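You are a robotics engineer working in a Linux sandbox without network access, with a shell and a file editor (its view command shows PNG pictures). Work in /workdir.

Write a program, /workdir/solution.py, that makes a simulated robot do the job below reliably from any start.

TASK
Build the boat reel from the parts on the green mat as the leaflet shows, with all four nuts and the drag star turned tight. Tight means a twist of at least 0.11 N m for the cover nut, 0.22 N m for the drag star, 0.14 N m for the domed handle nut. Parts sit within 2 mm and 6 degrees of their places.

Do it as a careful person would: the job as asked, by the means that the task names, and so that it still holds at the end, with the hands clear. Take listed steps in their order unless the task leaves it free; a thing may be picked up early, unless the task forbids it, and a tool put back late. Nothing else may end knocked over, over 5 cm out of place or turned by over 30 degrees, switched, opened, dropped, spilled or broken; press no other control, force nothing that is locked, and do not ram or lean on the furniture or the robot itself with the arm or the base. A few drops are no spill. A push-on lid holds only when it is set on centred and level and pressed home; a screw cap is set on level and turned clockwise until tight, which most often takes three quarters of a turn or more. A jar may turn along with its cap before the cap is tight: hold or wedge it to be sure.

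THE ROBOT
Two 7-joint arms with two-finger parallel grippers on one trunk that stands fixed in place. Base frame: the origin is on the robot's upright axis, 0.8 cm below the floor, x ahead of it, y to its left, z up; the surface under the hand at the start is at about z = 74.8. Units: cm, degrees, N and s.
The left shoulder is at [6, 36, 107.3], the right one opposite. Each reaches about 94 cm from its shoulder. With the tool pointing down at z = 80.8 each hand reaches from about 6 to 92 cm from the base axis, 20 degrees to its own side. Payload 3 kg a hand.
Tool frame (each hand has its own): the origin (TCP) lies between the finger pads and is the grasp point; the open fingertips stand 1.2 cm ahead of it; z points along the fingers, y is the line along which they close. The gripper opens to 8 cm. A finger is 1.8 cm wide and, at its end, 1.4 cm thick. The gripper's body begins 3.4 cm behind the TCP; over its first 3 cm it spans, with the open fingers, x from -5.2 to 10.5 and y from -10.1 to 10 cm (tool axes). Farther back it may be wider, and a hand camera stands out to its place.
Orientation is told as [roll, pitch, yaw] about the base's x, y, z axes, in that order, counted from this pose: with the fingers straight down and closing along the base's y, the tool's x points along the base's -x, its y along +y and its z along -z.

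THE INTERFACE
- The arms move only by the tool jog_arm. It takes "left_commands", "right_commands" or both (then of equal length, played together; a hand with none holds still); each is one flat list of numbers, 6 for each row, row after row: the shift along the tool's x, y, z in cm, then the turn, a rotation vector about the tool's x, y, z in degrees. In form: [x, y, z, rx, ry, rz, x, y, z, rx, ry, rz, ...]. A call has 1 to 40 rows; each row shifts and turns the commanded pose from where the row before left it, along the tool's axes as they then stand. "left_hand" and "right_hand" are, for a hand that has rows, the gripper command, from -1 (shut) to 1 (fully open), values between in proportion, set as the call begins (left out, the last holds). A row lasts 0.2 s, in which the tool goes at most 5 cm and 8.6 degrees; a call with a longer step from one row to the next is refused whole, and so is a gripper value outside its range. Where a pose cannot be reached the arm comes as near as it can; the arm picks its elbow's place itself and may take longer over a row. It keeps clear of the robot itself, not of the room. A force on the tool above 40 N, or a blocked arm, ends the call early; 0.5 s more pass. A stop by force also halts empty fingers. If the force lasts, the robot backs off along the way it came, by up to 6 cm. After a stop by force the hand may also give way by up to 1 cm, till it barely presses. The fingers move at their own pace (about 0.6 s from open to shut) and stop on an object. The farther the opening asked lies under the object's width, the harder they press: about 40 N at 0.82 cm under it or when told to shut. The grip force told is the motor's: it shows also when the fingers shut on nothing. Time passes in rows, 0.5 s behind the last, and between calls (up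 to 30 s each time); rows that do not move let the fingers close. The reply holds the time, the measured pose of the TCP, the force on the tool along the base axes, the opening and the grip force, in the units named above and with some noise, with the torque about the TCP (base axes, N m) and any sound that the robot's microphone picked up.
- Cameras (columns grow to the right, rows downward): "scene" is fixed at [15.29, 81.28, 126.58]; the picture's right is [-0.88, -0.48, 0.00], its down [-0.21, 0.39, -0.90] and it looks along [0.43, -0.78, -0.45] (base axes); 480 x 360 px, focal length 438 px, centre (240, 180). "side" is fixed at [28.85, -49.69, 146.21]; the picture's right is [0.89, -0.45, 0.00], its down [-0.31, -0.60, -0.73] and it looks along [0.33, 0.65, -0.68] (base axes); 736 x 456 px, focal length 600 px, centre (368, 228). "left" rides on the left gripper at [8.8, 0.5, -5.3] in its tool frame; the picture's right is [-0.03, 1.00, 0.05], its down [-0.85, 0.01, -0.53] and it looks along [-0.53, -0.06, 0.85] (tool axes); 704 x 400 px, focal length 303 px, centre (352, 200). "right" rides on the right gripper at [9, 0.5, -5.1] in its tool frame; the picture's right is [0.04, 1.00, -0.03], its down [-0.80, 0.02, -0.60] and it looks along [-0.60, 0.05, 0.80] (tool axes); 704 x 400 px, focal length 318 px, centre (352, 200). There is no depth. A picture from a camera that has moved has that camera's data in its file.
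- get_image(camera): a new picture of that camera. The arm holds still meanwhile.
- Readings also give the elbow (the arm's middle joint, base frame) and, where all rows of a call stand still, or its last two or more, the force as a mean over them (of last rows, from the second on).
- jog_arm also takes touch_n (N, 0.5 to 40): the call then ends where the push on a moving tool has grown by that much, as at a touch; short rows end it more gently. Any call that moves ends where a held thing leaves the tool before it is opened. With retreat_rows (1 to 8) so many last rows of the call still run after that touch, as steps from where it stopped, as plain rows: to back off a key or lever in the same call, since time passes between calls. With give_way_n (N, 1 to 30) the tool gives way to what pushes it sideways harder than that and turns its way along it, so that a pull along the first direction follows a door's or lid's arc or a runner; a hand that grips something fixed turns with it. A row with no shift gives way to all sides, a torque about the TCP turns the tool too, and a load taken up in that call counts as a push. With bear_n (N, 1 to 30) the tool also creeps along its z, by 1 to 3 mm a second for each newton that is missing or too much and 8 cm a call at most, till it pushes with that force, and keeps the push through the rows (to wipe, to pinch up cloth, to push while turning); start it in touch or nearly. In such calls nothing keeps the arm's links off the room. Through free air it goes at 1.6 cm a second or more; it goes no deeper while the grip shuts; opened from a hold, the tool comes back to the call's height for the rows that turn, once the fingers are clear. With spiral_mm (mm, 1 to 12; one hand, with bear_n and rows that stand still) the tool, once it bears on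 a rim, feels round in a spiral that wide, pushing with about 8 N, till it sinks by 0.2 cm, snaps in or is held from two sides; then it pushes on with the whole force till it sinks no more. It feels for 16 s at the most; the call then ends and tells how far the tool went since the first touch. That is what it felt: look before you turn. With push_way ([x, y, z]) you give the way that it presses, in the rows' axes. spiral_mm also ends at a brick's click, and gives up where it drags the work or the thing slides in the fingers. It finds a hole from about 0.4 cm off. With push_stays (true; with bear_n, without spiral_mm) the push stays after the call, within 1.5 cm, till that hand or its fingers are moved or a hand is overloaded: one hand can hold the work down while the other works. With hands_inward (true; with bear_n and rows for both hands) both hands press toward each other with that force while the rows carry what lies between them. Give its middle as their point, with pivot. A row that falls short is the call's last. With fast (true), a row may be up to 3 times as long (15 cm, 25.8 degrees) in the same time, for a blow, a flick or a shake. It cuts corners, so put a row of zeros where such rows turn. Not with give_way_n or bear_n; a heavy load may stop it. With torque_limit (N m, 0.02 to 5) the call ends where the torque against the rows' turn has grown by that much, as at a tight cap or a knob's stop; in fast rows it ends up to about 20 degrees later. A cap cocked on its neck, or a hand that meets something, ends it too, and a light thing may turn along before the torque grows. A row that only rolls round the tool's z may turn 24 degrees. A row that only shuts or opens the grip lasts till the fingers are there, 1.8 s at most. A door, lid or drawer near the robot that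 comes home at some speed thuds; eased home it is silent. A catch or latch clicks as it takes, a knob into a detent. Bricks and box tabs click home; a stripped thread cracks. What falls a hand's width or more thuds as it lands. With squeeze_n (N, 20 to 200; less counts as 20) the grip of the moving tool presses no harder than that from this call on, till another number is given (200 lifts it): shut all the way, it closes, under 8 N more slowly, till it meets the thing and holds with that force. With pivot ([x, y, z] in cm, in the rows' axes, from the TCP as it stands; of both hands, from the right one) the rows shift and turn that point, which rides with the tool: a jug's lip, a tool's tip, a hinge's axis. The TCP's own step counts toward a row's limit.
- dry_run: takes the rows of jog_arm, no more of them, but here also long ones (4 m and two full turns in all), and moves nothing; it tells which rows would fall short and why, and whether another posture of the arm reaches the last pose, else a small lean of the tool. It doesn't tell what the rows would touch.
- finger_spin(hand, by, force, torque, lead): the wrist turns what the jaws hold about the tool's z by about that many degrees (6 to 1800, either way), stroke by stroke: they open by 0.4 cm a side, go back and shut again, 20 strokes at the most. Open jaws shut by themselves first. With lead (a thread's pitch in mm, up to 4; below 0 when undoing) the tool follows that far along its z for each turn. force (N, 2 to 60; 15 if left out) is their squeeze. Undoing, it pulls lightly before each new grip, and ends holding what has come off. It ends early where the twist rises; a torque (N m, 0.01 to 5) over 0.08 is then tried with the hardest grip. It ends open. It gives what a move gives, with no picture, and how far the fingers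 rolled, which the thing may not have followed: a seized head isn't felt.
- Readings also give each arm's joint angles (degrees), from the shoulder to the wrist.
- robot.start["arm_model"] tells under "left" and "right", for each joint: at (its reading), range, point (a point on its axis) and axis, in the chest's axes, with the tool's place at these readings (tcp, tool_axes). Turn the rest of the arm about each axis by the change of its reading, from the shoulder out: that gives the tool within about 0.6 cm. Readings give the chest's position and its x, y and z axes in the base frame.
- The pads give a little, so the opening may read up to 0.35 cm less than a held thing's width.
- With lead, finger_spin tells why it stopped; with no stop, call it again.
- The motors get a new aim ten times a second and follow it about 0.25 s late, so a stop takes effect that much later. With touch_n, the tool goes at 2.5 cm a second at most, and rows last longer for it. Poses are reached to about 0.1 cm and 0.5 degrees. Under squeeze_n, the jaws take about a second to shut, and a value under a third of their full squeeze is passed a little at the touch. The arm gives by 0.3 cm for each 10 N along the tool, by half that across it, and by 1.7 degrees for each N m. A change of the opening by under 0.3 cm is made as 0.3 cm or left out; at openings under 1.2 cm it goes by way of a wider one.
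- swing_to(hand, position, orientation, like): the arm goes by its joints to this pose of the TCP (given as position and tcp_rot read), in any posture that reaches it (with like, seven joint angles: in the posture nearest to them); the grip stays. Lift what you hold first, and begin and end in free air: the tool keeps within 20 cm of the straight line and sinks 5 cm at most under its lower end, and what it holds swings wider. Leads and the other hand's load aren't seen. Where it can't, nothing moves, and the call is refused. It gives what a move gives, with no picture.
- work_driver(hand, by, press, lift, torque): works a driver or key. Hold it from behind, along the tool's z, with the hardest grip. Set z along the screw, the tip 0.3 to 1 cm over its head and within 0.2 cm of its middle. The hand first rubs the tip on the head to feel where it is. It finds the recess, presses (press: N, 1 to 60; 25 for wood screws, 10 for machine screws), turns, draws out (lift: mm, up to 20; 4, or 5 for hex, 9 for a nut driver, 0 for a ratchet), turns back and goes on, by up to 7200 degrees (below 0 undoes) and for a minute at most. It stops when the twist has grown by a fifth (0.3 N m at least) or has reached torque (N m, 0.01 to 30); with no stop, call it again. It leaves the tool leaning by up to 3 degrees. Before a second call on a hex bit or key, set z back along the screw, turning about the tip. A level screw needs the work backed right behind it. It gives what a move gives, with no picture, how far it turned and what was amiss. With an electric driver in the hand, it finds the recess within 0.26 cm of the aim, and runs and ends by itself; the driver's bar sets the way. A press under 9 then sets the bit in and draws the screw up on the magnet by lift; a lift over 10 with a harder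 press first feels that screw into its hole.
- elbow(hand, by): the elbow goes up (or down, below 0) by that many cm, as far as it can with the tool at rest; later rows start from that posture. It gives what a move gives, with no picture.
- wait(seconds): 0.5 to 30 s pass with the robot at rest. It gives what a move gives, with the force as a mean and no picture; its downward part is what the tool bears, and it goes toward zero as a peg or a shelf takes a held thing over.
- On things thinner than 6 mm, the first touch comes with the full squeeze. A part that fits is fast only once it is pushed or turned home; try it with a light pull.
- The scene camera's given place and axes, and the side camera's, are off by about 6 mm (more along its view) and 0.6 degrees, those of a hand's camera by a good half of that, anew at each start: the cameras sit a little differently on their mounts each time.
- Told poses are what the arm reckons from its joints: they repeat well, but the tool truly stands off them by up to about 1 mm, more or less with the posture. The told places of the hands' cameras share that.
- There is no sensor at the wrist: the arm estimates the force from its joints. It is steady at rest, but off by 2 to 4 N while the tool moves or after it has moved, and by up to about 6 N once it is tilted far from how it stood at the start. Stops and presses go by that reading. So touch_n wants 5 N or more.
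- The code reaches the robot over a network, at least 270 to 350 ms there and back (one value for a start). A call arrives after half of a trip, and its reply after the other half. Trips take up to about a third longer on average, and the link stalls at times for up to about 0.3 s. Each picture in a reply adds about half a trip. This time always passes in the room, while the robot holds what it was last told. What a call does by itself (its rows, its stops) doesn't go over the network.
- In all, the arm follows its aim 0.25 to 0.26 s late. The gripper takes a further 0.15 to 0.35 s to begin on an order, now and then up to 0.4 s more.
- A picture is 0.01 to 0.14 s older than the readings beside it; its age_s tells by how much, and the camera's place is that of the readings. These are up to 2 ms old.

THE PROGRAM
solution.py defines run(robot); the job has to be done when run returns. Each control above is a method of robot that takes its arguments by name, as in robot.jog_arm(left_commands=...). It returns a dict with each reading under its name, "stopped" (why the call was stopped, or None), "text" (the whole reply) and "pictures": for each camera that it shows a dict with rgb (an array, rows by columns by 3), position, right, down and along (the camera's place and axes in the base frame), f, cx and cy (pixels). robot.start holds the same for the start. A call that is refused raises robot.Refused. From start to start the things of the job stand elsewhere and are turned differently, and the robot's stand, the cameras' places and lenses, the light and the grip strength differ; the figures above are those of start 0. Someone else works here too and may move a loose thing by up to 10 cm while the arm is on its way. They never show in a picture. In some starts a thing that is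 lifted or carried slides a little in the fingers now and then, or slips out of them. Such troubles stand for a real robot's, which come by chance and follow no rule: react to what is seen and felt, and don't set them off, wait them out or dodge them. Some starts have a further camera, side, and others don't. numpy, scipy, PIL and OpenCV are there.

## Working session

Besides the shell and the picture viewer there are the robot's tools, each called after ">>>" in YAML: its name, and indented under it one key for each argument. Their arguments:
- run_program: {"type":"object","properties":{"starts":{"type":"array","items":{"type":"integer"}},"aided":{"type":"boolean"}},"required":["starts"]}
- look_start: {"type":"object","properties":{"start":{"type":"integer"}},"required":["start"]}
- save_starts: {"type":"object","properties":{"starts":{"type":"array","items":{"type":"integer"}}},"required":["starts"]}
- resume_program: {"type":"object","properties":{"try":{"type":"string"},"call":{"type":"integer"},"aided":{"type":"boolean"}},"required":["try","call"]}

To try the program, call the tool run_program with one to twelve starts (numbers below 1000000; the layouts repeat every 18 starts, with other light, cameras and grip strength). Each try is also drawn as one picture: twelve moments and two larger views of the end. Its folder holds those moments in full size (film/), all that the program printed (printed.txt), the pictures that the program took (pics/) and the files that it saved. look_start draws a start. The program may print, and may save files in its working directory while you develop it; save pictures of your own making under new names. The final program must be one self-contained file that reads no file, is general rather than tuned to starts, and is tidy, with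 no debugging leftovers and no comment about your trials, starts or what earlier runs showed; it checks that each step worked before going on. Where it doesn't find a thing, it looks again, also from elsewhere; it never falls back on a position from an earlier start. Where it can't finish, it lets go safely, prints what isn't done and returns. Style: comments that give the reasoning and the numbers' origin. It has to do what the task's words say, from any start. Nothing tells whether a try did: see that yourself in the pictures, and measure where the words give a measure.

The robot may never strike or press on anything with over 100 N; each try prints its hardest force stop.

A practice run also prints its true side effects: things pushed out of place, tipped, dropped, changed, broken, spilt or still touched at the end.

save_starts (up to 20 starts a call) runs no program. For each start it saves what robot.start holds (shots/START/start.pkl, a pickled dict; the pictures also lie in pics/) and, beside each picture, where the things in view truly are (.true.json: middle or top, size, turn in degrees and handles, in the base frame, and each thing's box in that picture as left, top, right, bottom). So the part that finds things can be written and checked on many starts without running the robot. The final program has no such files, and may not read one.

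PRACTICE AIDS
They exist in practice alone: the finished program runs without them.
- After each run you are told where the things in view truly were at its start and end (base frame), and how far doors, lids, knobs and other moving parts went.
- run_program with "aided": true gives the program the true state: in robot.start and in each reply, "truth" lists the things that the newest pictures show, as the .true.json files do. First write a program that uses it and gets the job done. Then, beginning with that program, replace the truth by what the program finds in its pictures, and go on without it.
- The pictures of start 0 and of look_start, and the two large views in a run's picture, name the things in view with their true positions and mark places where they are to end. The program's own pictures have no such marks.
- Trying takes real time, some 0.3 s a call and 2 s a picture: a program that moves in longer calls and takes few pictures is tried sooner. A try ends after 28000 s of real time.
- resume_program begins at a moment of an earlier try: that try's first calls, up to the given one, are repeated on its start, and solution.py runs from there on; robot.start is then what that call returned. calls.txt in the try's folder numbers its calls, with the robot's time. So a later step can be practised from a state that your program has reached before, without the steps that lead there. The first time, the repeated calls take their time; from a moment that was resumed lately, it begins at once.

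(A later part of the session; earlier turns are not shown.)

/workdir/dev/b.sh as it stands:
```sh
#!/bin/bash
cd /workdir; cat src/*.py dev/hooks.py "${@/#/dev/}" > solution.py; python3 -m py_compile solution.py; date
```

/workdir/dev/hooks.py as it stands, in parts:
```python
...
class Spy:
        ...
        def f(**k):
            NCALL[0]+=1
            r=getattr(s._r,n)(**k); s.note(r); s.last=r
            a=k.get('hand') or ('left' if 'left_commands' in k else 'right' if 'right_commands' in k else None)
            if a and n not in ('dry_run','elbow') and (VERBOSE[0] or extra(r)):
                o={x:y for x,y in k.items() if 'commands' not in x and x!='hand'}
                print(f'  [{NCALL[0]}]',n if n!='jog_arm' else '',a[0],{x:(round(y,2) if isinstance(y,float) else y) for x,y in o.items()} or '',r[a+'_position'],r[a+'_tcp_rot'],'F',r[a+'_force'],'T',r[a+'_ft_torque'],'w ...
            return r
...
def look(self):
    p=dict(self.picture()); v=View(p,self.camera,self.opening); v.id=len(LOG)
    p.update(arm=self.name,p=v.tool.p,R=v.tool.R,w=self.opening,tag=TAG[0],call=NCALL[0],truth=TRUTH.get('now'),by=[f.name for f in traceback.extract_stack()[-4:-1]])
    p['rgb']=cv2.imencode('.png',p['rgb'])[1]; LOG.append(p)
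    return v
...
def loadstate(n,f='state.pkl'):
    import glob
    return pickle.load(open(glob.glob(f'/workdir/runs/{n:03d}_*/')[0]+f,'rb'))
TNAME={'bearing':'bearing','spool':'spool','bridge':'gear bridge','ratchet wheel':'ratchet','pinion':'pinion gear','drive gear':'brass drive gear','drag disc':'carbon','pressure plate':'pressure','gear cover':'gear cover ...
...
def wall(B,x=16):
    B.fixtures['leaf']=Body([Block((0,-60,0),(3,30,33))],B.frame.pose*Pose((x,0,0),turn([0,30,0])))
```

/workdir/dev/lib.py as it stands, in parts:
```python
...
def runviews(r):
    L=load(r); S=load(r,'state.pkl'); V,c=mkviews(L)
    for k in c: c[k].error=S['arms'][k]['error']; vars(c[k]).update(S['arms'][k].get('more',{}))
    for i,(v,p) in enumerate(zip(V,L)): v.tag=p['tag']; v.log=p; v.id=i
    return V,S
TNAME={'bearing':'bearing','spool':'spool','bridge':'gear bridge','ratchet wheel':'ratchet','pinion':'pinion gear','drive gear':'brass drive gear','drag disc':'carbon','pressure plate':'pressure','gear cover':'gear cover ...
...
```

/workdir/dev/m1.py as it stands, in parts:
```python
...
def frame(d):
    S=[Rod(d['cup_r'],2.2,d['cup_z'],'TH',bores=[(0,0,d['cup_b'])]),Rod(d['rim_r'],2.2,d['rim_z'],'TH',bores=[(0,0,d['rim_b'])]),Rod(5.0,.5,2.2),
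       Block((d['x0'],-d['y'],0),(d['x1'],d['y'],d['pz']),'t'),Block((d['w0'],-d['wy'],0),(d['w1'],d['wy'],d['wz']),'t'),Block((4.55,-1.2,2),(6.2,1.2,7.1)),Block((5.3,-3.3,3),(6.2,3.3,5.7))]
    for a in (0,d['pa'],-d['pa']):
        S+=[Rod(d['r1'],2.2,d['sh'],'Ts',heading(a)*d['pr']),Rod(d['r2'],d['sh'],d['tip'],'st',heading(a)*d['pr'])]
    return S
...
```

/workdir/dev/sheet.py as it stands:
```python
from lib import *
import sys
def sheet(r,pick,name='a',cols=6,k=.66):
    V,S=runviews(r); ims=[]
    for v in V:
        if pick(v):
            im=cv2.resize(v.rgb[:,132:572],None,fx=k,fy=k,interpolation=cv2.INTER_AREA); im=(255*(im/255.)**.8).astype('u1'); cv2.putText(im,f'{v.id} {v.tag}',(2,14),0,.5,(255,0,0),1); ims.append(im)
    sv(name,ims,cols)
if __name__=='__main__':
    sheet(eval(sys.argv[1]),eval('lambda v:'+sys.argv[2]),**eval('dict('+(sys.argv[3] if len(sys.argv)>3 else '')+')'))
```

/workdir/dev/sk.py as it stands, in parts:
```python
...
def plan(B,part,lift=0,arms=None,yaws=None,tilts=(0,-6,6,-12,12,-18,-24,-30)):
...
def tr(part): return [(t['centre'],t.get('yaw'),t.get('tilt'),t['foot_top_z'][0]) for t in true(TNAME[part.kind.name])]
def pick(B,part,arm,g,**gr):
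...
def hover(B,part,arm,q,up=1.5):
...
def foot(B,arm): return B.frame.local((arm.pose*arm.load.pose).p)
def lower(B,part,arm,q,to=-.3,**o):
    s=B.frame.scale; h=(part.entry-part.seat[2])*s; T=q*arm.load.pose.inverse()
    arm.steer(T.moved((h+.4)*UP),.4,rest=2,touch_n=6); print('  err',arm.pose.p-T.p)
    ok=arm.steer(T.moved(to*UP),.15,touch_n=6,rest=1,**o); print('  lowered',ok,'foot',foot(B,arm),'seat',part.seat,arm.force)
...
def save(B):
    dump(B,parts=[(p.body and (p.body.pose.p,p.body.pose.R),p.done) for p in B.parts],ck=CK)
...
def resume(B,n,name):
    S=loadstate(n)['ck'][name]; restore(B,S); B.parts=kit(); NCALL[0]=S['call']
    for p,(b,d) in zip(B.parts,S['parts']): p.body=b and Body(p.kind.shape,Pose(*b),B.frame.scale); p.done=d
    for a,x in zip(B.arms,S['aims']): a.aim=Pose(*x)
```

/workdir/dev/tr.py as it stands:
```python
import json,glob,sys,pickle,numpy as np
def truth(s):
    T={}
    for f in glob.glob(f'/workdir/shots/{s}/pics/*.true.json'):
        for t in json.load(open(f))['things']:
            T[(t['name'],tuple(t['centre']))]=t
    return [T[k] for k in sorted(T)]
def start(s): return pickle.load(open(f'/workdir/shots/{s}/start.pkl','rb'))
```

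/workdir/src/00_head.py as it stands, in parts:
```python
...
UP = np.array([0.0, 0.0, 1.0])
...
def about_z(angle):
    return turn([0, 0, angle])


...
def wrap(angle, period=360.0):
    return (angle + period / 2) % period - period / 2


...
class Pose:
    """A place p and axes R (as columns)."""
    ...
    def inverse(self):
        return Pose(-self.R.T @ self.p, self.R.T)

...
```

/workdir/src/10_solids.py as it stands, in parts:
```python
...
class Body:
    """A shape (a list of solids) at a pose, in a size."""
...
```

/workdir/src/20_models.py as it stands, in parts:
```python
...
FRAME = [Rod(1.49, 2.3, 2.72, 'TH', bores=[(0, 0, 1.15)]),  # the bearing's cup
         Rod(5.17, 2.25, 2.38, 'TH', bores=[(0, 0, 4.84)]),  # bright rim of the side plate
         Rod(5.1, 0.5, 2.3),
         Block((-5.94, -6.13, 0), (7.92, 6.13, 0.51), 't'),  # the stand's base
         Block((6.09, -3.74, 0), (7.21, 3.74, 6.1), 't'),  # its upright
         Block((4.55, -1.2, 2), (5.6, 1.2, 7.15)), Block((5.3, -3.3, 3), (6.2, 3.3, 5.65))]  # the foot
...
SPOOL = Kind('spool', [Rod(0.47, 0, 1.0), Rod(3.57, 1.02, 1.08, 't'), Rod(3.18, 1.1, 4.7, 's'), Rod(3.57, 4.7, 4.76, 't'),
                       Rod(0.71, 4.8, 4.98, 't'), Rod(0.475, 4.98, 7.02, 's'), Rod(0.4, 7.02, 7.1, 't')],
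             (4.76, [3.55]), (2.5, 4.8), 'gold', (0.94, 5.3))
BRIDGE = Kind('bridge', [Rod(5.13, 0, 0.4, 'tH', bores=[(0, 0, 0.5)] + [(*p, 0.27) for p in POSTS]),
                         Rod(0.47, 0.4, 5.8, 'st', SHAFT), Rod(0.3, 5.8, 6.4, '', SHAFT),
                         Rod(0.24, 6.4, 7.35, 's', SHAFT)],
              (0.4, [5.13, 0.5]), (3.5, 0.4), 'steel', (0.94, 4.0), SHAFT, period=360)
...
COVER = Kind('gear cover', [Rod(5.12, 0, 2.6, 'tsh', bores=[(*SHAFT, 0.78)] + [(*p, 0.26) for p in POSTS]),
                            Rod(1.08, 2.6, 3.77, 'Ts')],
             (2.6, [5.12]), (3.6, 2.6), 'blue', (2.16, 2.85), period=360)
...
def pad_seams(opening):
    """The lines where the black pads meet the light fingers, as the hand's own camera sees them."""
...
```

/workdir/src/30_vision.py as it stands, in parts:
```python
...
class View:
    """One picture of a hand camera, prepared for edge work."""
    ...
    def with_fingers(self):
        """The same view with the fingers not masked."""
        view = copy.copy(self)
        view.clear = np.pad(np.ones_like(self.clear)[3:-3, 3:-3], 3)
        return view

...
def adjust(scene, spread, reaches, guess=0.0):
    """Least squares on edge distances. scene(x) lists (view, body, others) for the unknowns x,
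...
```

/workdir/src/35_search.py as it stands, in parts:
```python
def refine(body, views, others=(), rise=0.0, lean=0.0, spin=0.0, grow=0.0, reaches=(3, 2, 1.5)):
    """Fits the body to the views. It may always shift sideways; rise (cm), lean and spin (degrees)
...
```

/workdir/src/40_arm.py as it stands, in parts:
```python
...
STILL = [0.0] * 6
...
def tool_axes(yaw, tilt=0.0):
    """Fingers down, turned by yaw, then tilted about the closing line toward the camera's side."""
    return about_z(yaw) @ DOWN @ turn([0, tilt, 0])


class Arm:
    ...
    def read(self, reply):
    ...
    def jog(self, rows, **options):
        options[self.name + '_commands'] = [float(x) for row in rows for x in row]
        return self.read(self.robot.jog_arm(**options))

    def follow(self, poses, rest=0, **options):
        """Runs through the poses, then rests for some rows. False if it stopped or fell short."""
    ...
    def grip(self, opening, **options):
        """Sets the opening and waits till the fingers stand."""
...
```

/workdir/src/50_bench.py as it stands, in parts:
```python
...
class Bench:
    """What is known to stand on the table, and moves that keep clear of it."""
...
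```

View /workdir/v/a.png

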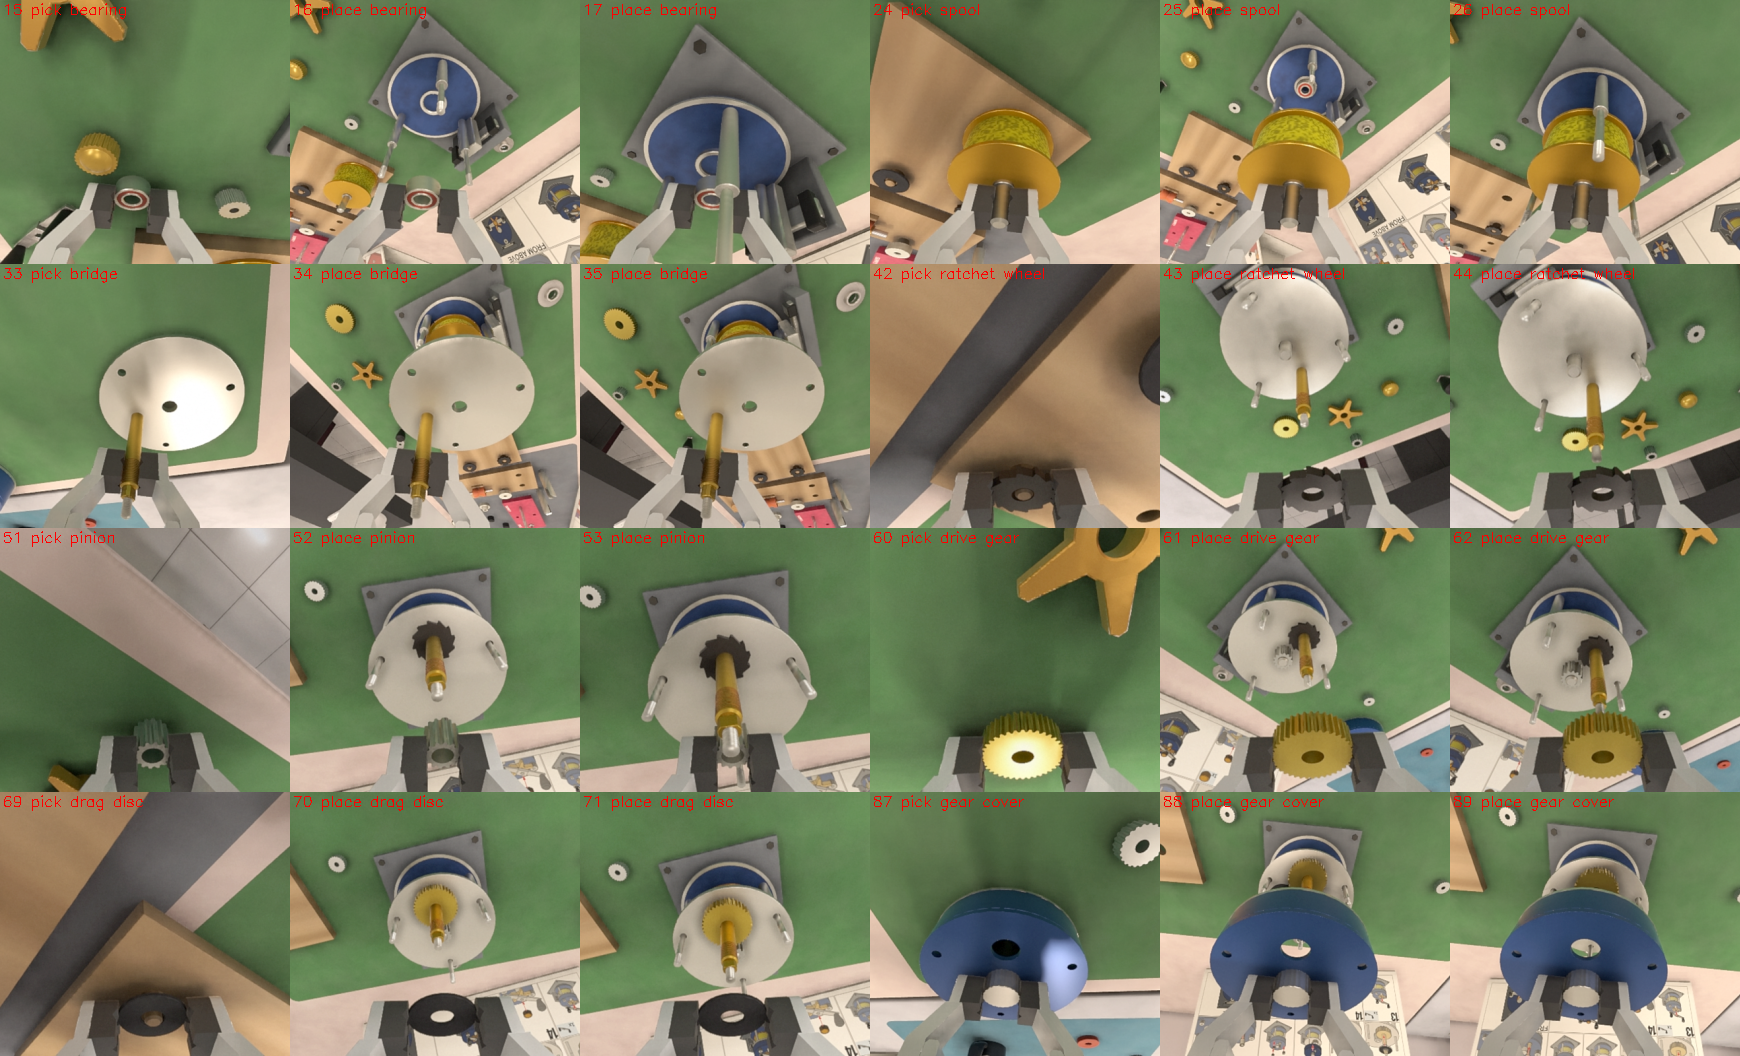

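```bash
cd /workdir/dev; cat > m6.py <<'E'
from lib import *
from tr import truth
def project(self,points):
    pose=self.pose; q=(np.asarray(points)-pose.p)@pose.R; n=q[...,:2]/np.maximum(q[...,2:],.5); L=getattr(self.camera,'lens',np.zeros(4))
    return n*(1+L[1]*np.minimum((n*n).sum(-1,keepdims=True),3))*self.f*(1+L[0])+self.centre+L[2:]
View.project=project
for st in (14,10,16):
    V,S=runviews((10,st))
    for a in('left','right'):
        vs=[v for v in V if v.log['arm']==a and v.tag=='cal']; cam=vs[0].camera; e0=cam.error.copy(); f=S['arms'][a]['frame']; F=Body(FRAME,Pose(*f[:2]),f[2])
        fing=[(v.with_fingers(),Body(pad_seams(v.opening),v.tool),()) for v in vs]
        def scene(x):
            cam.error=e0+x[:6]; cam.lens=x[11:]*(.01,.01,1,1)
            b=Body(FRAME,Pose(F.pose.p+x[6:9],about_z(F.pose.yaw+x[9])),F.scale+x[10]); return [(v,b,()) for v in vs]+fing
        x,C=adjust(scene,[.4]*3+[.5]*3+[1,1,1,2,.04,2,2,1e-3,1e-3],(2,1.5,1.5)); print(st,a,'f%%, k1%% %s +- %s'%(x[11:13],np.sqrt(np.diag(C))[11:13]),'d',x[:11]); scene(x*0)
    for k in (SPOOL,BRIDGE,COVER):
        vs=[v for v in V if v.tag=='pick '+k.name][:3]; t=[t for t in truth(st) if TNAME[k.name] in t['name']][0]; s=S['arms'][vs[0].log['arm']]['frame'][2]
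        b=Body(k.shape,Pose([*t['centre'][:2],t['foot_top_z'][0]],about_z(t['yaw']+90)),s); sp=5 if k.period else 0
        o=[(refine(b,[v],rise=.5,spin=sp,reaches=(5,3,2,1.5)).pose.p-b.pose.p)@v.tool.R for v in vs]; c=refine(b,vs,rise=.5,grow=.03,spin=sp,reaches=(5,3,2,1.5))
        print('  ',k.name,vs[0].log['arm'],*o,'| free scale',(c.pose.p-b.pose.p)@vs[0].tool.R,'%.4f'%(c.scale/s))
E
python3 m6.py
```

```text
14 left f%, k1% [-0.169  0.383] +- [0.167 0.138] d [ 0.002  0.001  0.    -0.002 -0.009  0.002  0.001  0.     0.016 -0.007  0.   ]
14 right f%, k1% [-0.452 -0.027] +- [0.128 0.103] d [ 0.003 -0.003  0.036 -0.016 -0.015 -0.001 -0.001  0.001  0.058  0.001  0.   ]
   spool left [ 0.059 -0.021 -0.151] [ 0.063 -0.03  -0.067] [ 0.023 -0.028 -0.054] | free scale [ 0.102 -0.027 -0.143] 0.9930
   bridge right [-0.15   0.069 -0.003] [-0.145  0.082 -0.043] [-0.142  0.063 -0.052] | free scale [-0.113  0.082 -0.09 ] 0.9959
   gear cover left [-0.02  -0.026 -0.023] [-0.009  0.    -0.017] [-0.017 -0.024 -0.035] | free scale [-0.007 -0.015 -0.038] 0.9988
10 left f%, k1% [-0.13  -0.038] +- [0.145 0.129] d [ 0.    -0.     0.013 -0.004 -0.001 -0.    -0.     0.001  0.018  0.002  0.   ]
10 right f%, k1% [-0.13  -0.141] +- [0.141 0.158] d [ 0.    -0.     0.019  0.004 -0.002  0.001 -0.002  0.001  0.02  -0.002 -0.   ]
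   spool left [0.048 0.011 0.012] [ 0.066  0.033 -0.003] [ 0.07   0.013 -0.002] | free scale [0.05  0.016 0.025] 1.0023
   bridge left [ 0.001  0.018 -0.028] [ 0.04   0.02  -0.074] [ 0.052  0.031 -0.101] | free scale [ 0.065  0.019 -0.122] 0.9973
   gear cover left [-0.012 -0.04   0.05 ] [-0.003 -0.01   0.012] [-0.012 -0.01   0.004] | free scale [ 0.02  -0.019 -0.023] 0.9966
16 left f%, k1% [0.166 0.129] +- [0.129 0.121] d [-0.     0.003 -0.021  0.012 -0.    -0.001  0.001  0.    -0.026  0.001  0.   ]
16 right f%, k1% [-0.046 -0.208] +- [0.129 0.15 ] d [ 0.    -0.001  0.012 -0.003 -0.003 -0.002 -0.001 -0.     0.008  0.005 -0.   ]
   spool left [ 0.052 -0.035 -0.221] [ 0.099 -0.042 -0.259] [ 0.078 -0.033 -0.212] | free scale [ 0.033 -0.036 -0.161] 1.0051
   bridge left [ 0.059  0.064 -0.219] [ 0.059  0.055 -0.232] [ 0.074  0.074 -0.232] | free scale [ 0.061  0.066 -0.226] 1.0005
   gear cover left [ 0.038  0.09  -0.091] [ 0.053  0.087 -0.115] [ 0.041  0.071 -0.08 ] | free scale [ 0.023  0.082 -0.069] 1.0030
```

```bash
cd /workdir; cat > dev/e8.py <<'E'
def run(robot):
    robot=Spy(robot); B=Bench(robot); L,R=B.arms; t=time.time()
    try:
        resume(B,(10,16),9); wall(B); part=B.parts[9]
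        arm,g,q=plan(B,part,arms=[L],tilts=[0]); rel=B.frame.pose.inverse()*q; pick(B,part,arm,g); q=hover(B,part,arm,B.frame.pose*rel); VERBOSE[0]=True; lower(B,part,arm,q); arm.look(); print(tr(part))
        print('CALL',NCALL)
        arm.jog([STILL]*8,bear_n=6); arm.look(); print(foot(B,arm),tr(part))
        for i in range(5):
            t0=time.time(); r=arm.read(robot.finger_spin(hand=arm.name,by=360,lead=1.0,torque=0.15)); print(r['text'] if i==0 else '',r['time_s'],time.time()-t0,r.keys() if i==0 else ''); arm.look(); print(foot(B,arm),tr(part),arm.joints)
        print(time.time()-t,NCALL)
    finally: save(B)
E
python3 - <<'E'
s=open('/workdir/dev/hooks.py').read()
s=s.replace("glob.glob(f'/workdir/runs/{n:03d}_*/')[0]","glob.glob(f'/workdir/runs/{n:03d}_*/' if isinstance(n,int) else f'/workdir/runs/{n[0]:03d}_start{n[1]}/')[0]")
open('/workdir/dev/hooks.py','w').write(s)
E
dev/b.sh sk.py e8.py; tail -3 runs/010_start16/calls.txt | cut -c1-200
```

```text
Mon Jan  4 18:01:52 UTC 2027
250 527.3 s get_image
251 529.1 s jog_arm
252 529.5 s get_image
```

>>> resume_program:
  try: "010_start16"
  call: 252
  aided: true

```text
start 16: the program ran to its end; ended at 697 s after 32 calls; force stops 0; side effects: the hand isn't clear of boat nut0; picture: runs/011_start16/film.png
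truly, at the start (base frame, cm): red sealed bearing middle [52.3, -5.1, 75.3], turned 72.0 degrees; boat reel spool middle [61.1, -15.6, 78.5], turned -98.0 degrees; gear bridge middle [52.5, 25.8, 78.3], turned 89.0 degrees; pinion gear middle [45.8, 6.3, 75.6], turned -21.0 degrees; dark ratchet wheel middle [61.1, -24.4, 76.9], turned -77.0 degrees; brass drive gear middle [54.5, 12.7, 75.3], turned -20.0 degrees; carbon drag disc middle [53.7, -23.3, 76.8], turned -90.0 degrees; pressure plate middle [77.3, 0.6, 75.3], turned -13.0 degrees; gear cover middle [76.0, 25.9, 76.6], turned -21.0 degrees; white spacer sleeve middle [44.0, -23.1, 75.6], turned -2.0 degrees; twin grip handle middle [44.4, -10.7, 76.3], turned -136.0 degrees; cover nut middle [58.0, -5.7, 75.4], turned 17.0 degrees; cover nut middle [68.4, 20.5, 75.4], turned -165.0 degrees; cover nut middle [41.6, -17.7, 75.4], turned -38.0 degrees; drag star middle [51.2, 5.3, 75.3], turned 93.0 degrees; domed handle nut middle [51.0, -1.7, 75.5], turned 58.0 degrees
truly, at the end (base frame, cm): red sealed bearing middle [65.4, 2.8, 77.7], turned 103.0 degrees; boat reel spool middle [65.4, 2.8, 80.9], turned -97.0 degrees; gear bridge middle [65.4, 2.9, 85.6], turned -99.0 degrees; pinion gear middle [65.4, 2.8, 83.3], turned -67.0 degrees; dark ratchet wheel middle [63.0, 3.3, 82.8], turned 32.0 degrees; brass drive gear middle [63.0, 3.3, 83.5], turned -62.0 degrees; carbon drag disc middle [65.1, 0.6, 82.7], turned -60.0 degrees; pressure plate middle [77.3, 0.6, 75.3], turned -13.0 degrees; gear cover middle [65.4, 2.9, 84.4], turned -99.0 degrees; white spacer sleeve middle [44.0, -23.1, 75.6], turned -2.0 degrees; twin grip handle middle [44.4, -10.7, 76.3], turned -136.0 degrees; cover nut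 middle [69.4, 2.1, 85.7], turned -43.0 degrees; cover nut middle [68.4, 20.5, 75.4], turned -165.0 degrees; cover nut middle [41.6, -17.7, 75.4], turned -38.0 degrees; drag star middle [51.2, 5.3, 75.3], turned 93.0 degrees; domed handle nut middle [51.0, -1.7, 75.5], turned 58.0 degrees
9, 140.0, -6.7, 63.2, 5.7]
right_elbow: [0.11, -36.21, 139.4]
chest position: [0.01, -0.0, 107.3]
chest axes: [[1.0, 0.0, 0.0], [0.0, 1.0, 0.0], [0.0, 0.0, 1.0]]
fingers rolled: 360.0
strokes: 3 582.6 13.85909628868103 dict_keys(['stopped', 'text', 'time_s', 'left_position', 'left_tcp_rot', 'left_force', 'left_mean force', 'left_ft_torque', 'left_gripper_width', 'left_grip_force', 'left_joint angles', 'left_elbow', 'right_position', 'right_tcp_rot', 'right_force', 'right_mean force', 'right_ft_torque', 'right_gripper_width', 'right_grip_force', 'right_joint angles', 'right_elbow', 'chest position', 'chest axes', 'fingers rolled', 'strokes', 'truth', 'pictures'])
[ 4.28  0.02 11.2 ] [([69.4, 2.1, 86.0], -45.0, 0, 85.4), ([68.4, 20.5, 75.4], -165.0, 0, 74.8), ([41.6, -17.7, 75.4], -38.0, 0, 74.8)] [  -4.2   52.9   43.5   83.2  -39.7   59.3 -178.3]
  [276] finger_spin l {'by': 360, 'lead': 1.0, 'torque': 0.15} [69.35, 2.18, 87.08] [-0.2, 0.7, 133.1] F [0.2, -0.4, 0.9] T [0.27, -0.22, 0.02] w 2.46 0.0 fingers rolled: 360.0 | strokes: 3
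 610.6 16.961076974868774 
[ 4.28  0.02 11.16] [([69.4, 2.1, 85.9], -44.0, 0, 85.4), ([68.4, 20.5, 75.4], -165.0, 0, 74.8), ([41.6, -17.7, 75.4], -38.0, 0, 74.8)] [  -2.9   51.8   41.4   83.7  -37.7   58.1 -179.4]
  [278] finger_spin l {'by': 360, 'lead': 1.0, 'torque': 0.15} [69.37, 2.16, 87.07] [-0.2, 0.5, 133.0] F [-0.4, -1.0, 0.9] T [0.16, -0.19, 0.05] w 2.44 0.0 fingers rolled: 360.0 | strokes: 3
 639.0 17.569726943969727 
[ 4.3   0.01 11.15] [([69.4, 2.1, 85.9], -42.0, 0, 85.3), ([68.4, 20.5, 75.4], -165.0, 0, 74.8), ([41.6, -17.7, 75.4], -38.0, 0, 74.8)] [  -2.1   51.5   40.3   83.5  -36.6   58.  -180.1]
  [280] finger_spin l {'by': 360, 'lead': 1.0, 'torque': 0.15} [69.34, 2.19, 87.07] [-0.1, 0.7, 132.6] F [-0.4, -0.5, 0.3] T [0.2, -0.12, 0.18] w 2.43 0.0 fingers rolled: 360.0 | strokes: 3
 667.4 19.227456092834473 
[ 4.26  0.03 11.15] [([69.4, 2.1, 85.8], -42.0, 0, 85.2), ([68.4, 20.5, 75.4], -165.0, 0, 74.8), ([41.6, -17.7, 75.4], -38.0, 0, 74.8)] [  -2.    51.1   39.9   83.8  -36.    57.6 -180.7]
  [282] finger_spin l {'by': 360, 'lead': 1.0, 'torque': 0.15} [69.29, 2.22, 86.99] [0.2, 0.5, 132.3] F [0.8, -1.5, 0.3] T [0.15, -0.15, -0.09] w 2.43 0.0 fingers rolled: 360.0 | strokes: 3
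 695.8 22.452478170394897 
[ 4.2   0.05 11.06] [([69.4, 2.1, 85.7], -43.0, 0, 85.1), ([68.4, 20.5, 75.4], -165.0, 0, 74.8), ([41.6, -17.7, 75.4], -38.0, 0, 74.8)] [  -1.9   51.2   39.8   83.7  -35.6   57.8 -181.3]
122.21160054206848 [283]
```

```bash
cd /workdir; cut -c1-220 runs/011_start16/printed.txt | head -24; cd dev; python3 sheet.py 11 "v.id>=3" "cols=5,k=.8"
```

```text
plan cover nut left cost 4.62 yaw 0 tilt 0 place yaw -38 clear 1.11 0.21
  truth [([58.0, -5.7, 75.4], 17.0, 0, 74.8), ([68.4, 20.5, 75.4], -165.0, 0, 74.8), ([41.6, -17.7, 75.4], -38.0, 0, 74.8)]
  A [58.05 -5.57 74.8 ] 0.88
  B [57.91 -5.64 75.06] 0.91
  C [57.92 -5.64 75.04] 0.91 tool err [-0.01 -0.03  0.06]
  D [57.92 -5.65 75.04] 0.81 w 1.51 36.0 [ 1.3 -0.2  2. ]
  load [-0.01  0.01  1.52] want [0.   0.   1.44]
  held [-0.    0.    1.52] 0.73
  held6 [-0.08 -0.01  1.58] [ 0.74 -0.15  0.  ] 0.74 [([69.4, 2.2, 87.8], -47.0, 0, 87.3), ([68.4, 20.5, 75.4], -165.0, 0, 74.8), ([41.6, -17.7, 75.4], -38.0, 0, 74.8)] [69.32  2.23 87.47]
  frame [0.04 0.05 0.08] 0.17
  frame [0.03 0.06 0.06] 0.12
  [269]  l {'touch_n': 6} [69.4, 2.13, 87.84] [-0.2, 0.1, -46.9] F [0.1, -0.2, 1.9] T [0.08, -0.1, 0.11] w 1.43 36.0 
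  err [ 0.   -0.08  1.23]
  [270]  l {'touch_n': 6} [69.37, 2.15, 87.24] [0.0, 0.0, -46.9] F [1.6, -0.6, 1.7] T [0.07, -0.08, 0.04] w 1.43 36.1 stopped in row 9 (left hand): TOUCH
  lowered False foot [ 4.29  0.01 11.33] seat [ 4.28  0.   10.6 ] [ 1.6 -0.6  1.7]
[([69.4, 2.1, 86.1], -47.0, 0, 85.5), ([68.4, 20.5, 75.4], -165.0, 0, 74.8), ([41.6, -17.7, 75.4], -38.0, 0, 74.8)]
CALL [271]
  [272]  l {'bear_n': 6} [69.37, 2.15, 87.24] [0.0, -0.1, -46.9] F [-0.9, 0.9, 6.8] T [0.06, -0.07, 0.04] w 1.43 36.2 
[ 4.29  0.   11.33] [([69.4, 2.1, 86.1], -47.0, 0, 85.5), ([68.4, 20.5, 75.4], -165.0, 0, 74.8), ([41.6, -17.7, 75.4], -38.0, 0, 74.8)]
  [274] finger_spin l {'by': 360, 'lead': 1.0, 'torque': 0.15} [69.36, 2.17, 87.12] [-0.2, 0.5, 133.4] F [-0.1, -0.7, 0.8] T [0.14, -0.11, -0.07] w 2.46 0.0 fingers rolled: 360.0 | strokes: 3
time_s: 582.6
left_position: [69.36, 2.17, 87.12]
left_tcp_rot: [-0.2, 0.5, 133.4]
left_force: [-0.1, -0.7, 0.8]
```

View /workdir/v/a.png

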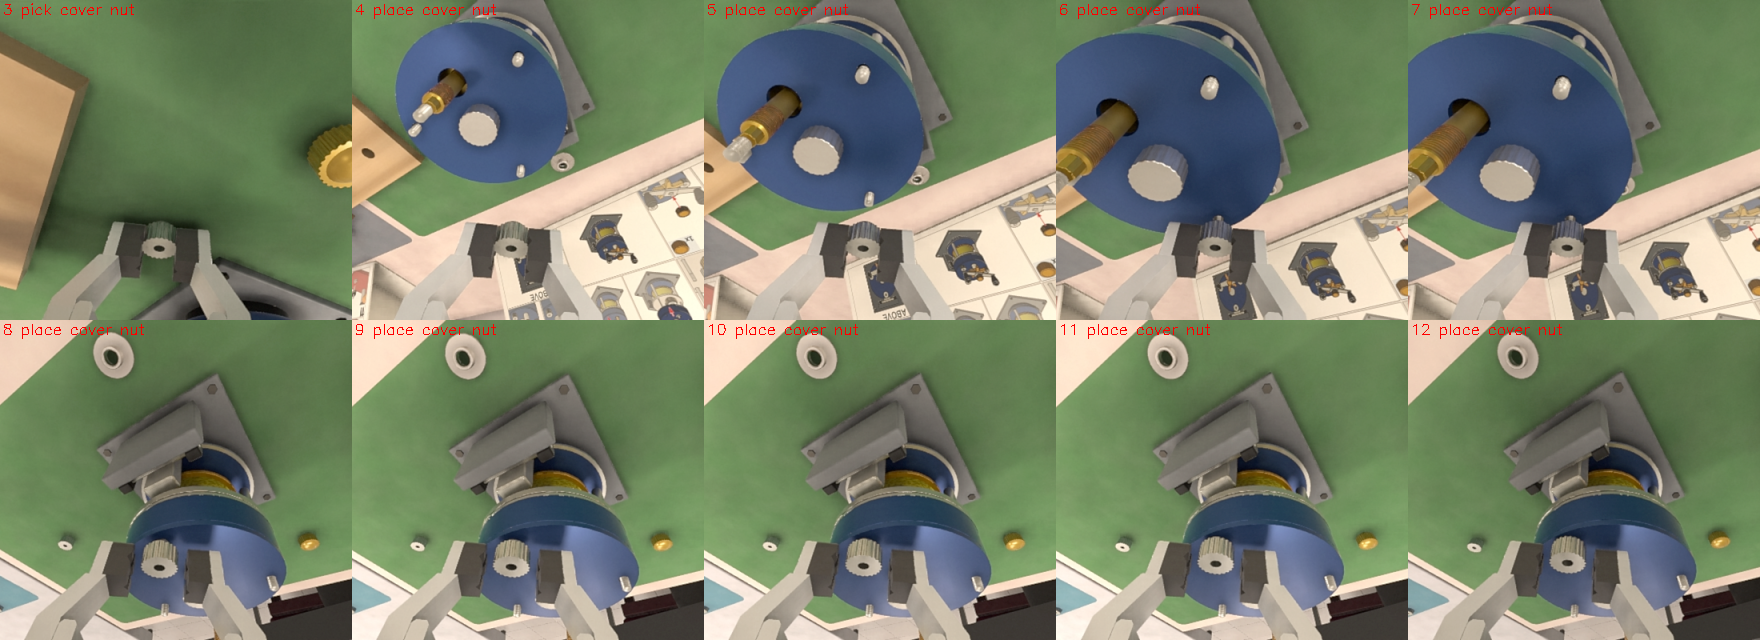

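```bash
cd /workdir; cat > dev/e8.py <<'E'
def run(robot):
    robot=Spy(robot); B=Bench(robot); L,R=B.arms; t=time.time()
    try:
        resume(B,(10,16),9); wall(B); part=B.parts[9]; s=B.frame.scale
        arm,g,q=plan(B,part,arms=[L],tilts=[0]); rel=B.frame.pose.inverse()*q*Pose(R=about_z(100)); pick(B,part,arm,g); q=hover(B,part,arm,B.frame.pose*rel); VERBOSE[0]=True; lower(B,part,arm,q)
        c=arm.aim.p-.1*UP; y0=wrap(arm.aim.yaw+180); H=arm.name+'_hand'; A=216
        def yaw(): arm.look(); print('    nut',tr(part)[0],robot.last['time_s'] if 'time_s' in robot.last else '',round(time.time()-t))
        for i in range(16):
            P=[arm.aim]+[Pose(c-UP*.08*a/360,tool_axes(y0-a)) for a in np.linspace(0,A,11)]
            ok=arm.follow(P,**{H:-1.},squeeze_n=20,torque_limit=.08); a=(y0-arm.pose.yaw-180+20)%360-20; c=c-UP*.08*a/360
            if i%3==0 or not ok: yaw()
            VERBOSE[0]=False
            arm.follow([arm.aim]+[Pose(arm.aim.p,arm.aim.R@about_z(-b)) for b in np.linspace(0,a,11)[1:]],**{H:(1.66*s+.7)/4-1}); VERBOSE[0]=True
            if not ok and i>3: break
        arm.grip(0,squeeze_n=20); yaw()
        for i in range(8):
            arm.follow([Pose(arm.aim.p,arm.aim.R@about_z(b)) for b in (2,4,6,8)],rest=2); yaw()
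        arm.grip(0,squeeze_n=200)
        for i in range(10):
            arm.follow([Pose(arm.aim.p,arm.aim.R@about_z(b)) for b in (3,6,9,12)],rest=2); yaw()
        print(time.time()-t,NCALL)
    finally: save(B)
E
dev/b.sh sk.py e8.py
```

```text
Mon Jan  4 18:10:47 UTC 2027
```

>>> resume_program:
  try: "010_start16"
  call: 252
  aided: true

```text
start 16: the program ran to its end; ended at 650 s after 74 calls; force stops 0; side effects: boat nut0 is still touched; picture: runs/012_start16/film.png
truly, at the start (base frame, cm): red sealed bearing middle [52.3, -5.1, 75.3], turned 72.0 degrees; boat reel spool middle [61.1, -15.6, 78.5], turned -98.0 degrees; gear bridge middle [52.5, 25.8, 78.3], turned 89.0 degrees; pinion gear middle [45.8, 6.3, 75.6], turned -21.0 degrees; dark ratchet wheel middle [61.1, -24.4, 76.9], turned -77.0 degrees; brass drive gear middle [54.5, 12.7, 75.3], turned -20.0 degrees; carbon drag disc middle [53.7, -23.3, 76.8], turned -90.0 degrees; pressure plate middle [77.3, 0.6, 75.3], turned -13.0 degrees; gear cover middle [76.0, 25.9, 76.6], turned -21.0 degrees; white spacer sleeve middle [44.0, -23.1, 75.6], turned -2.0 degrees; twin grip handle middle [44.4, -10.7, 76.3], turned -136.0 degrees; cover nut middle [58.0, -5.7, 75.4], turned 17.0 degrees; cover nut middle [68.4, 20.5, 75.4], turned -165.0 degrees; cover nut middle [41.6, -17.7, 75.4], turned -38.0 degrees; drag star middle [51.2, 5.3, 75.3], turned 93.0 degrees; domed handle nut middle [51.0, -1.7, 75.5], turned 58.0 degrees
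truly, at the end (base frame, cm): boat reel spool middle [65.4, 2.8, 80.9], turned -97.0 degrees; gear bridge middle [65.4, 2.9, 85.6], turned -99.0 degrees; pressure plate middle [77.3, 0.6, 75.3], turned -13.0 degrees; gear cover middle [65.4, 2.9, 84.4], turned -99.0 degrees; white spacer sleeve middle [44.0, -23.1, 75.6], turned -2.0 degrees; twin grip handle middle [44.4, -10.7, 76.3], turned -136.0 degrees; cover nut middle [69.4, 2.1, 85.9], turned 26.0 degrees; cover nut middle [68.4, 20.5, 75.4], turned -165.0 degrees; cover nut middle [41.6, -17.7, 75.4], turned -38.0 degrees; drag star middle [51.2, 5.3, 75.3], turned 93.0 degrees; domed handle nut middle [51.0, -1.7, 75.5], turned 58.0 degrees; boat reel leaflet middle [94.6, -1.1, 87.1], turned -92.0 degrees; boat reel parts board middle [57.9, -19.0, 76.0], turned -98.0 degrees; black post cap middle [47.3, -60.9, 75.5], turned -86.0 degrees; empty purple spool middle [36.5, -69.9, 76.8], turned -99.0 degrees; brass tension nut middle [40.4, -52.9, 75.5], turned -105.0 degrees
 0.7] T [0.06, 0.04, 0.14] w 1.5 17.5 
    nut ([69.4, 2.1, 86.0], 178.0, 0, 85.4)  68
  [296]  l  [69.35, 2.17, 86.95] [-0.1, 0.0, 12.9] F [1.0, 0.7, 0.6] T [-0.14, 0.12, 0.12] w 1.5 17.7 
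    nut ([69.4, 2.1, 86.0], 170.0, 0, 85.4)  71
  [298]  l  [69.35, 2.17, 86.95] [-0.1, 0.0, 4.9] F [0.4, 0.1, 1.5] T [-0.03, 0.0, 0.13] w 1.5 17.3 
    nut ([69.4, 2.1, 86.0], 162.0, 0, 85.4)  73
  [300]  l  [69.35, 2.17, 86.95] [-0.1, 0.0, -3.0] F [0.0, 0.1, 1.4] T [-0.03, -0.08, 0.04] w 1.5 16.9 
    nut ([69.4, 2.1, 86.0], 154.0, 0, 85.4)  76
  [302]  l  [69.35, 2.17, 86.95] [-0.1, 0.0, -11.0] F [-0.1, 0.2, 1.1] T [0.03, -0.14, 0.0] w 1.5 17.3 
    nut ([69.4, 2.1, 85.9], 146.0, 0, 85.4)  79
  [304]  l {'squeeze_n': 200, 'left_hand': -1.0} [69.35, 2.17, 86.95] [-0.1, 0.0, -11.1] F [-0.1, 0.0, 1.1] T [0.04, -0.13, 0.02] w 1.45 36.1 
  [305]  l  [69.35, 2.17, 86.95] [-0.1, 0.0, -11.0] F [-0.3, 0.0, 1.3] T [0.04, -0.14, 0.01] w 1.45 35.9 
  [306]  l  [69.35, 2.17, 86.95] [-0.1, 0.0, -23.2] F [1.7, 0.8, 0.4] T [-0.15, -0.13, -0.02] w 1.45 35.6 
    nut ([69.4, 2.1, 85.9], 134.0, 0, 85.4)  84
  [308]  l  [69.35, 2.18, 86.95] [0.0, 0.0, -35.1] F [-0.4, -1.0, 0.5] T [-0.01, -0.12, 0.08] w 1.45 36.1 
    nut ([69.4, 2.1, 85.9], 122.0, 0, 85.4)  87
  [310]  l  [69.35, 2.18, 86.94] [0.0, 0.0, -47.2] F [-0.9, 0.0, 0.3] T [-0.06, -0.19, 0.18] w 1.45 36.0 
    nut ([69.4, 2.1, 85.9], 110.0, 0, 85.4)  89
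  [312]  l  [69.36, 2.18, 86.94] [0.0, 0.0, -59.2] F [1.4, 0.7, 1.3] T [-0.2, -0.02, 0.09] w 1.45 36.1 
    nut ([69.4, 2.1, 85.9], 98.0, 0, 85.4)  92
  [314]  l  [69.36, 2.18, 86.94] [0.0, 0.0, -71.1] F [0.5, -0.2, 0.3] T [0.07, -0.15, 0.16] w 1.45 35.9 
    nut ([69.4, 2.1, 85.9], 86.0, 0, 85.4)  94
  [316]  l  [69.36, 2.18, 86.94] [0.0, 0.0, -83.1] F [0.5, 0.7, 1.4] T [0.14, -0.1, 0.16] w 1.45 36.0 
    nut ([69.4, 2.1, 85.9], 74.0, 0, 85.4)  97
  [318]  l  [69.37, 2.18, 86.93] [0.0, 0.1, -94.9] F [0.5, 0.7, 1.0] T [0.03, -0.01, 0.11] w 1.45 36.1 
    nut ([69.4, 2.1, 85.9], 62.0, 0, 85.4)  100
  [320]  l  [69.37, 2.18, 86.93] [0.0, 0.0, -107.0] F [-0.3, -0.1, 0.0] T [-0.06, -0.16, 0.06] w 1.45 36.5 
    nut ([69.4, 2.1, 85.9], 50.0, 0, 85.4)  103
  [322]  l  [69.37, 2.18, 86.93] [0.0, 0.0, -119.0] F [-0.9, -0.1, -1.9] T [0.0, -0.23, 0.08] w 1.45 36.1 
    nut ([69.4, 2.1, 85.9], 38.0, 0, 85.4)  105
  [324]  l  [69.38, 2.17, 86.93] [0.0, 0.0, -131.3] F [-0.2, 0.5, -1.6] T [-0.01, -0.04, 0.1] w 1.45 35.9 
    nut ([69.4, 2.1, 85.9], 26.0, 0, 85.4)  108
107.72188138961792 [325]
```

```bash
cd /workdir; sed "s/{'left_hand': -1.0, 'squeeze_n': 20, 'torque_limit': 0.08}//" runs/012_start16/printed.txt | cut -c1-250 | tail -n +14
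```

```text
  [270]  l {'touch_n': 6} [69.34, 2.13, 87.13] [0.0, -0.1, 53.0] F [-0.1, 0.3, 1.9] T [0.05, -0.11, 0.11] w 1.43 35.7 stopped in row 6 (left hand): TOUCH
  lowered False foot [ 4.26 -0.   11.29] seat [ 4.28  0.   10.6 ] [-0.1  0.3  1.9]
  [271]  l  [69.34, 2.18, 87.1] [0.0, 0.0, -58.2] F [1.3, -0.2, 1.6] T [0.05, 0.02, 0.1] w 1.45 23.0 stopped in row 8 (left hand): the torque grew by the amount asked; the commanded pose is now the measured one
    nut ([69.4, 2.1, 86.1], -58.0, 0, 85.5)  30
  [274]  l  [69.38, 2.16, 87.17] [-0.1, 0.1, 39.3] F [0.6, 0.8, 2.1] T [0.0, -0.25, 0.08] w 1.5 17.7 stopped in row 4 (left hand): the torque grew by the amount asked; the commanded pose is now the measured one
    nut ([69.4, 2.1, 86.1], -71.0, 0, 85.5)  34
  [277]  l  [69.35, 2.14, 87.08] [-0.2, 0.1, -163.0] F [-0.2, 0.7, 3.2] T [0.15, -0.18, 0.17] w 1.48 18.0 
  [279]  l  [69.41, 2.16, 86.92] [0.2, 0.2, -163.0] F [1.5, -0.2, 1.1] T [0.13, -0.43, 0.12] w 1.5 17.5 
    nut ([69.4, 2.1, 86.0], -144.0, 0, 85.4)  47
  [282]  l  [69.34, 2.14, 86.99] [-0.2, 0.0, 46.7] F [-0.1, 1.8, 2.6] T [0.18, -0.1, 0.03] w 1.48 16.7 stopped in row 4 (left hand): the torque grew by the amount asked; the commanded pose is now the measured one
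    nut ([69.4, 2.1, 86.0], -150.0, 0, 85.4)  52
  [285]  l {'squeeze_n': 20, 'left_hand': -1.0} [69.36, 2.16, 86.96] [-0.2, 0.0, 52.9] F [0.1, 0.2, 1.4] T [0.0, -0.15, 0.03] w 1.5 17.9 
  [286]  l  [69.36, 2.16, 86.96] [-0.2, 0.0, 52.9] F [0.1, 0.0, 1.5] T [0.02, -0.15, 0.03] w 1.5 17.5 
    nut ([69.4, 2.1, 86.0], -150.0, 0, 85.4)  58
  [288]  l  [69.36, 2.16, 86.96] [-0.2, 0.0, 44.9] F [0.2, -0.1, 1.4] T [0.1, -0.11, -0.05] w 1.5 17.6 
    nut ([69.4, 2.1, 86.0], -158.0, 0, 85.4)  60
  [290]  l  [69.36, 2.16, 86.96] [-0.2, 0.0, 37.0] F [-0.3, 0.8, 1.9] T [-0.1, -0.01, 0.07] w 1.5 17.7 
    nut ([69.4, 2.1, 86.0], -166.0, 0, 85.4)  63
  [292]  l  [69.36, 2.16, 86.96] [-0.1, 0.0, 29.1] F [0.0, 0.5, 1.6] T [-0.1, -0.06, 0.04] w 1.5 17.8 
    nut ([69.4, 2.1, 86.0], -174.0, 0, 85.4)  65
  [294]  l  [69.35, 2.16, 86.96] [-0.1, 0.0, 20.9] F [1.1, -0.3, 0.7] T [0.06, 0.04, 0.14] w 1.5 17.5 
    nut ([69.4, 2.1, 86.0], 178.0, 0, 85.4)  68
  [296]  l  [69.35, 2.17, 86.95] [-0.1, 0.0, 12.9] F [1.0, 0.7, 0.6] T [-0.14, 0.12, 0.12] w 1.5 17.7 
    nut ([69.4, 2.1, 86.0], 170.0, 0, 85.4)  71
  [298]  l  [69.35, 2.17, 86.95] [-0.1, 0.0, 4.9] F [0.4, 0.1, 1.5] T [-0.03, 0.0, 0.13] w 1.5 17.3 
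    nut ([69.4, 2.1, 86.0], 162.0, 0, 85.4)  73
  [300]  l  [69.35, 2.17, 86.95] [-0.1, 0.0, -3.0] F [0.0, 0.1, 1.4] T [-0.03, -0.08, 0.04] w 1.5 16.9 
    nut ([69.4, 2.1, 86.0], 154.0, 0, 85.4)  76
  [302]  l  [69.35, 2.17, 86.95] [-0.1, 0.0, -11.0] F [-0.1, 0.2, 1.1] T [0.03, -0.14, 0.0] w 1.5 17.3 
    nut ([69.4, 2.1, 85.9], 146.0, 0, 85.4)  79
  [304]  l {'squeeze_n': 200, 'left_hand': -1.0} [69.35, 2.17, 86.95] [-0.1, 0.0, -11.1] F [-0.1, 0.0, 1.1] T [0.04, -0.13, 0.02] w 1.45 36.1 
  [305]  l  [69.35, 2.17, 86.95] [-0.1, 0.0, -11.0] F [-0.3, 0.0, 1.3] T [0.04, -0.14, 0.01] w 1.45 35.9 
  [306]  l  [69.35, 2.17, 86.95] [-0.1, 0.0, -23.2] F [1.7, 0.8, 0.4] T [-0.15, -0.13, -0.02] w 1.45 35.6 
    nut ([69.4, 2.1, 85.9], 134.0, 0, 85.4)  84
  [308]  l  [69.35, 2.18, 86.95] [0.0, 0.0, -35.1] F [-0.4, -1.0, 0.5] T [-0.01, -0.12, 0.08] w 1.45 36.1 
    nut ([69.4, 2.1, 85.9], 122.0, 0, 85.4)  87
  [310]  l  [69.35, 2.18, 86.94] [0.0, 0.0, -47.2] F [-0.9, 0.0, 0.3] T [-0.06, -0.19, 0.18] w 1.45 36.0 
    nut ([69.4, 2.1, 85.9], 110.0, 0, 85.4)  89
  [312]  l  [69.36, 2.18, 86.94] [0.0, 0.0, -59.2] F [1.4, 0.7, 1.3] T [-0.2, -0.02, 0.09] w 1.45 36.1 
    nut ([69.4, 2.1, 85.9], 98.0, 0, 85.4)  92
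  [314]  l  [69.36, 2.18, 86.94] [0.0, 0.0, -71.1] F [0.5, -0.2, 0.3] T [0.07, -0.15, 0.16] w 1.45 35.9 
    nut ([69.4, 2.1, 85.9], 86.0, 0, 85.4)  94
  [316]  l  [69.36, 2.18, 86.94] [0.0, 0.0, -83.1] F [0.5, 0.7, 1.4] T [0.14, -0.1, 0.16] w 1.45 36.0 
    nut ([69.4, 2.1, 85.9], 74.0, 0, 85.4)  97
  [318]  l  [69.37, 2.18, 86.93] [0.0, 0.1, -94.9] F [0.5, 0.7, 1.0] T [0.03, -0.01, 0.11] w 1.45 36.1 
    nut ([69.4, 2.1, 85.9], 62.0, 0, 85.4)  100
  [320]  l  [69.37, 2.18, 86.93] [0.0, 0.0, -107.0] F [-0.3, -0.1, 0.0] T [-0.06, -0.16, 0.06] w 1.45 36.5 
    nut ([69.4, 2.1, 85.9], 50.0, 0, 85.4)  103
  [322]  l  [69.37, 2.18, 86.93] [0.0, 0.0, -119.0] F [-0.9, -0.1, -1.9] T [0.0, -0.23, 0.08] w 1.45 36.1 
    nut ([69.4, 2.1, 85.9], 38.0, 0, 85.4)  105
  [324]  l  [69.38, 2.17, 86.93] [0.0, 0.0, -131.3] F [-0.2, 0.5, -1.6] T [-0.01, -0.04, 0.1] w 1.45 35.9 
    nut ([69.4, 2.1, 85.9], 26.0, 0, 85.4)  108
107.72188138961792 [325]
```

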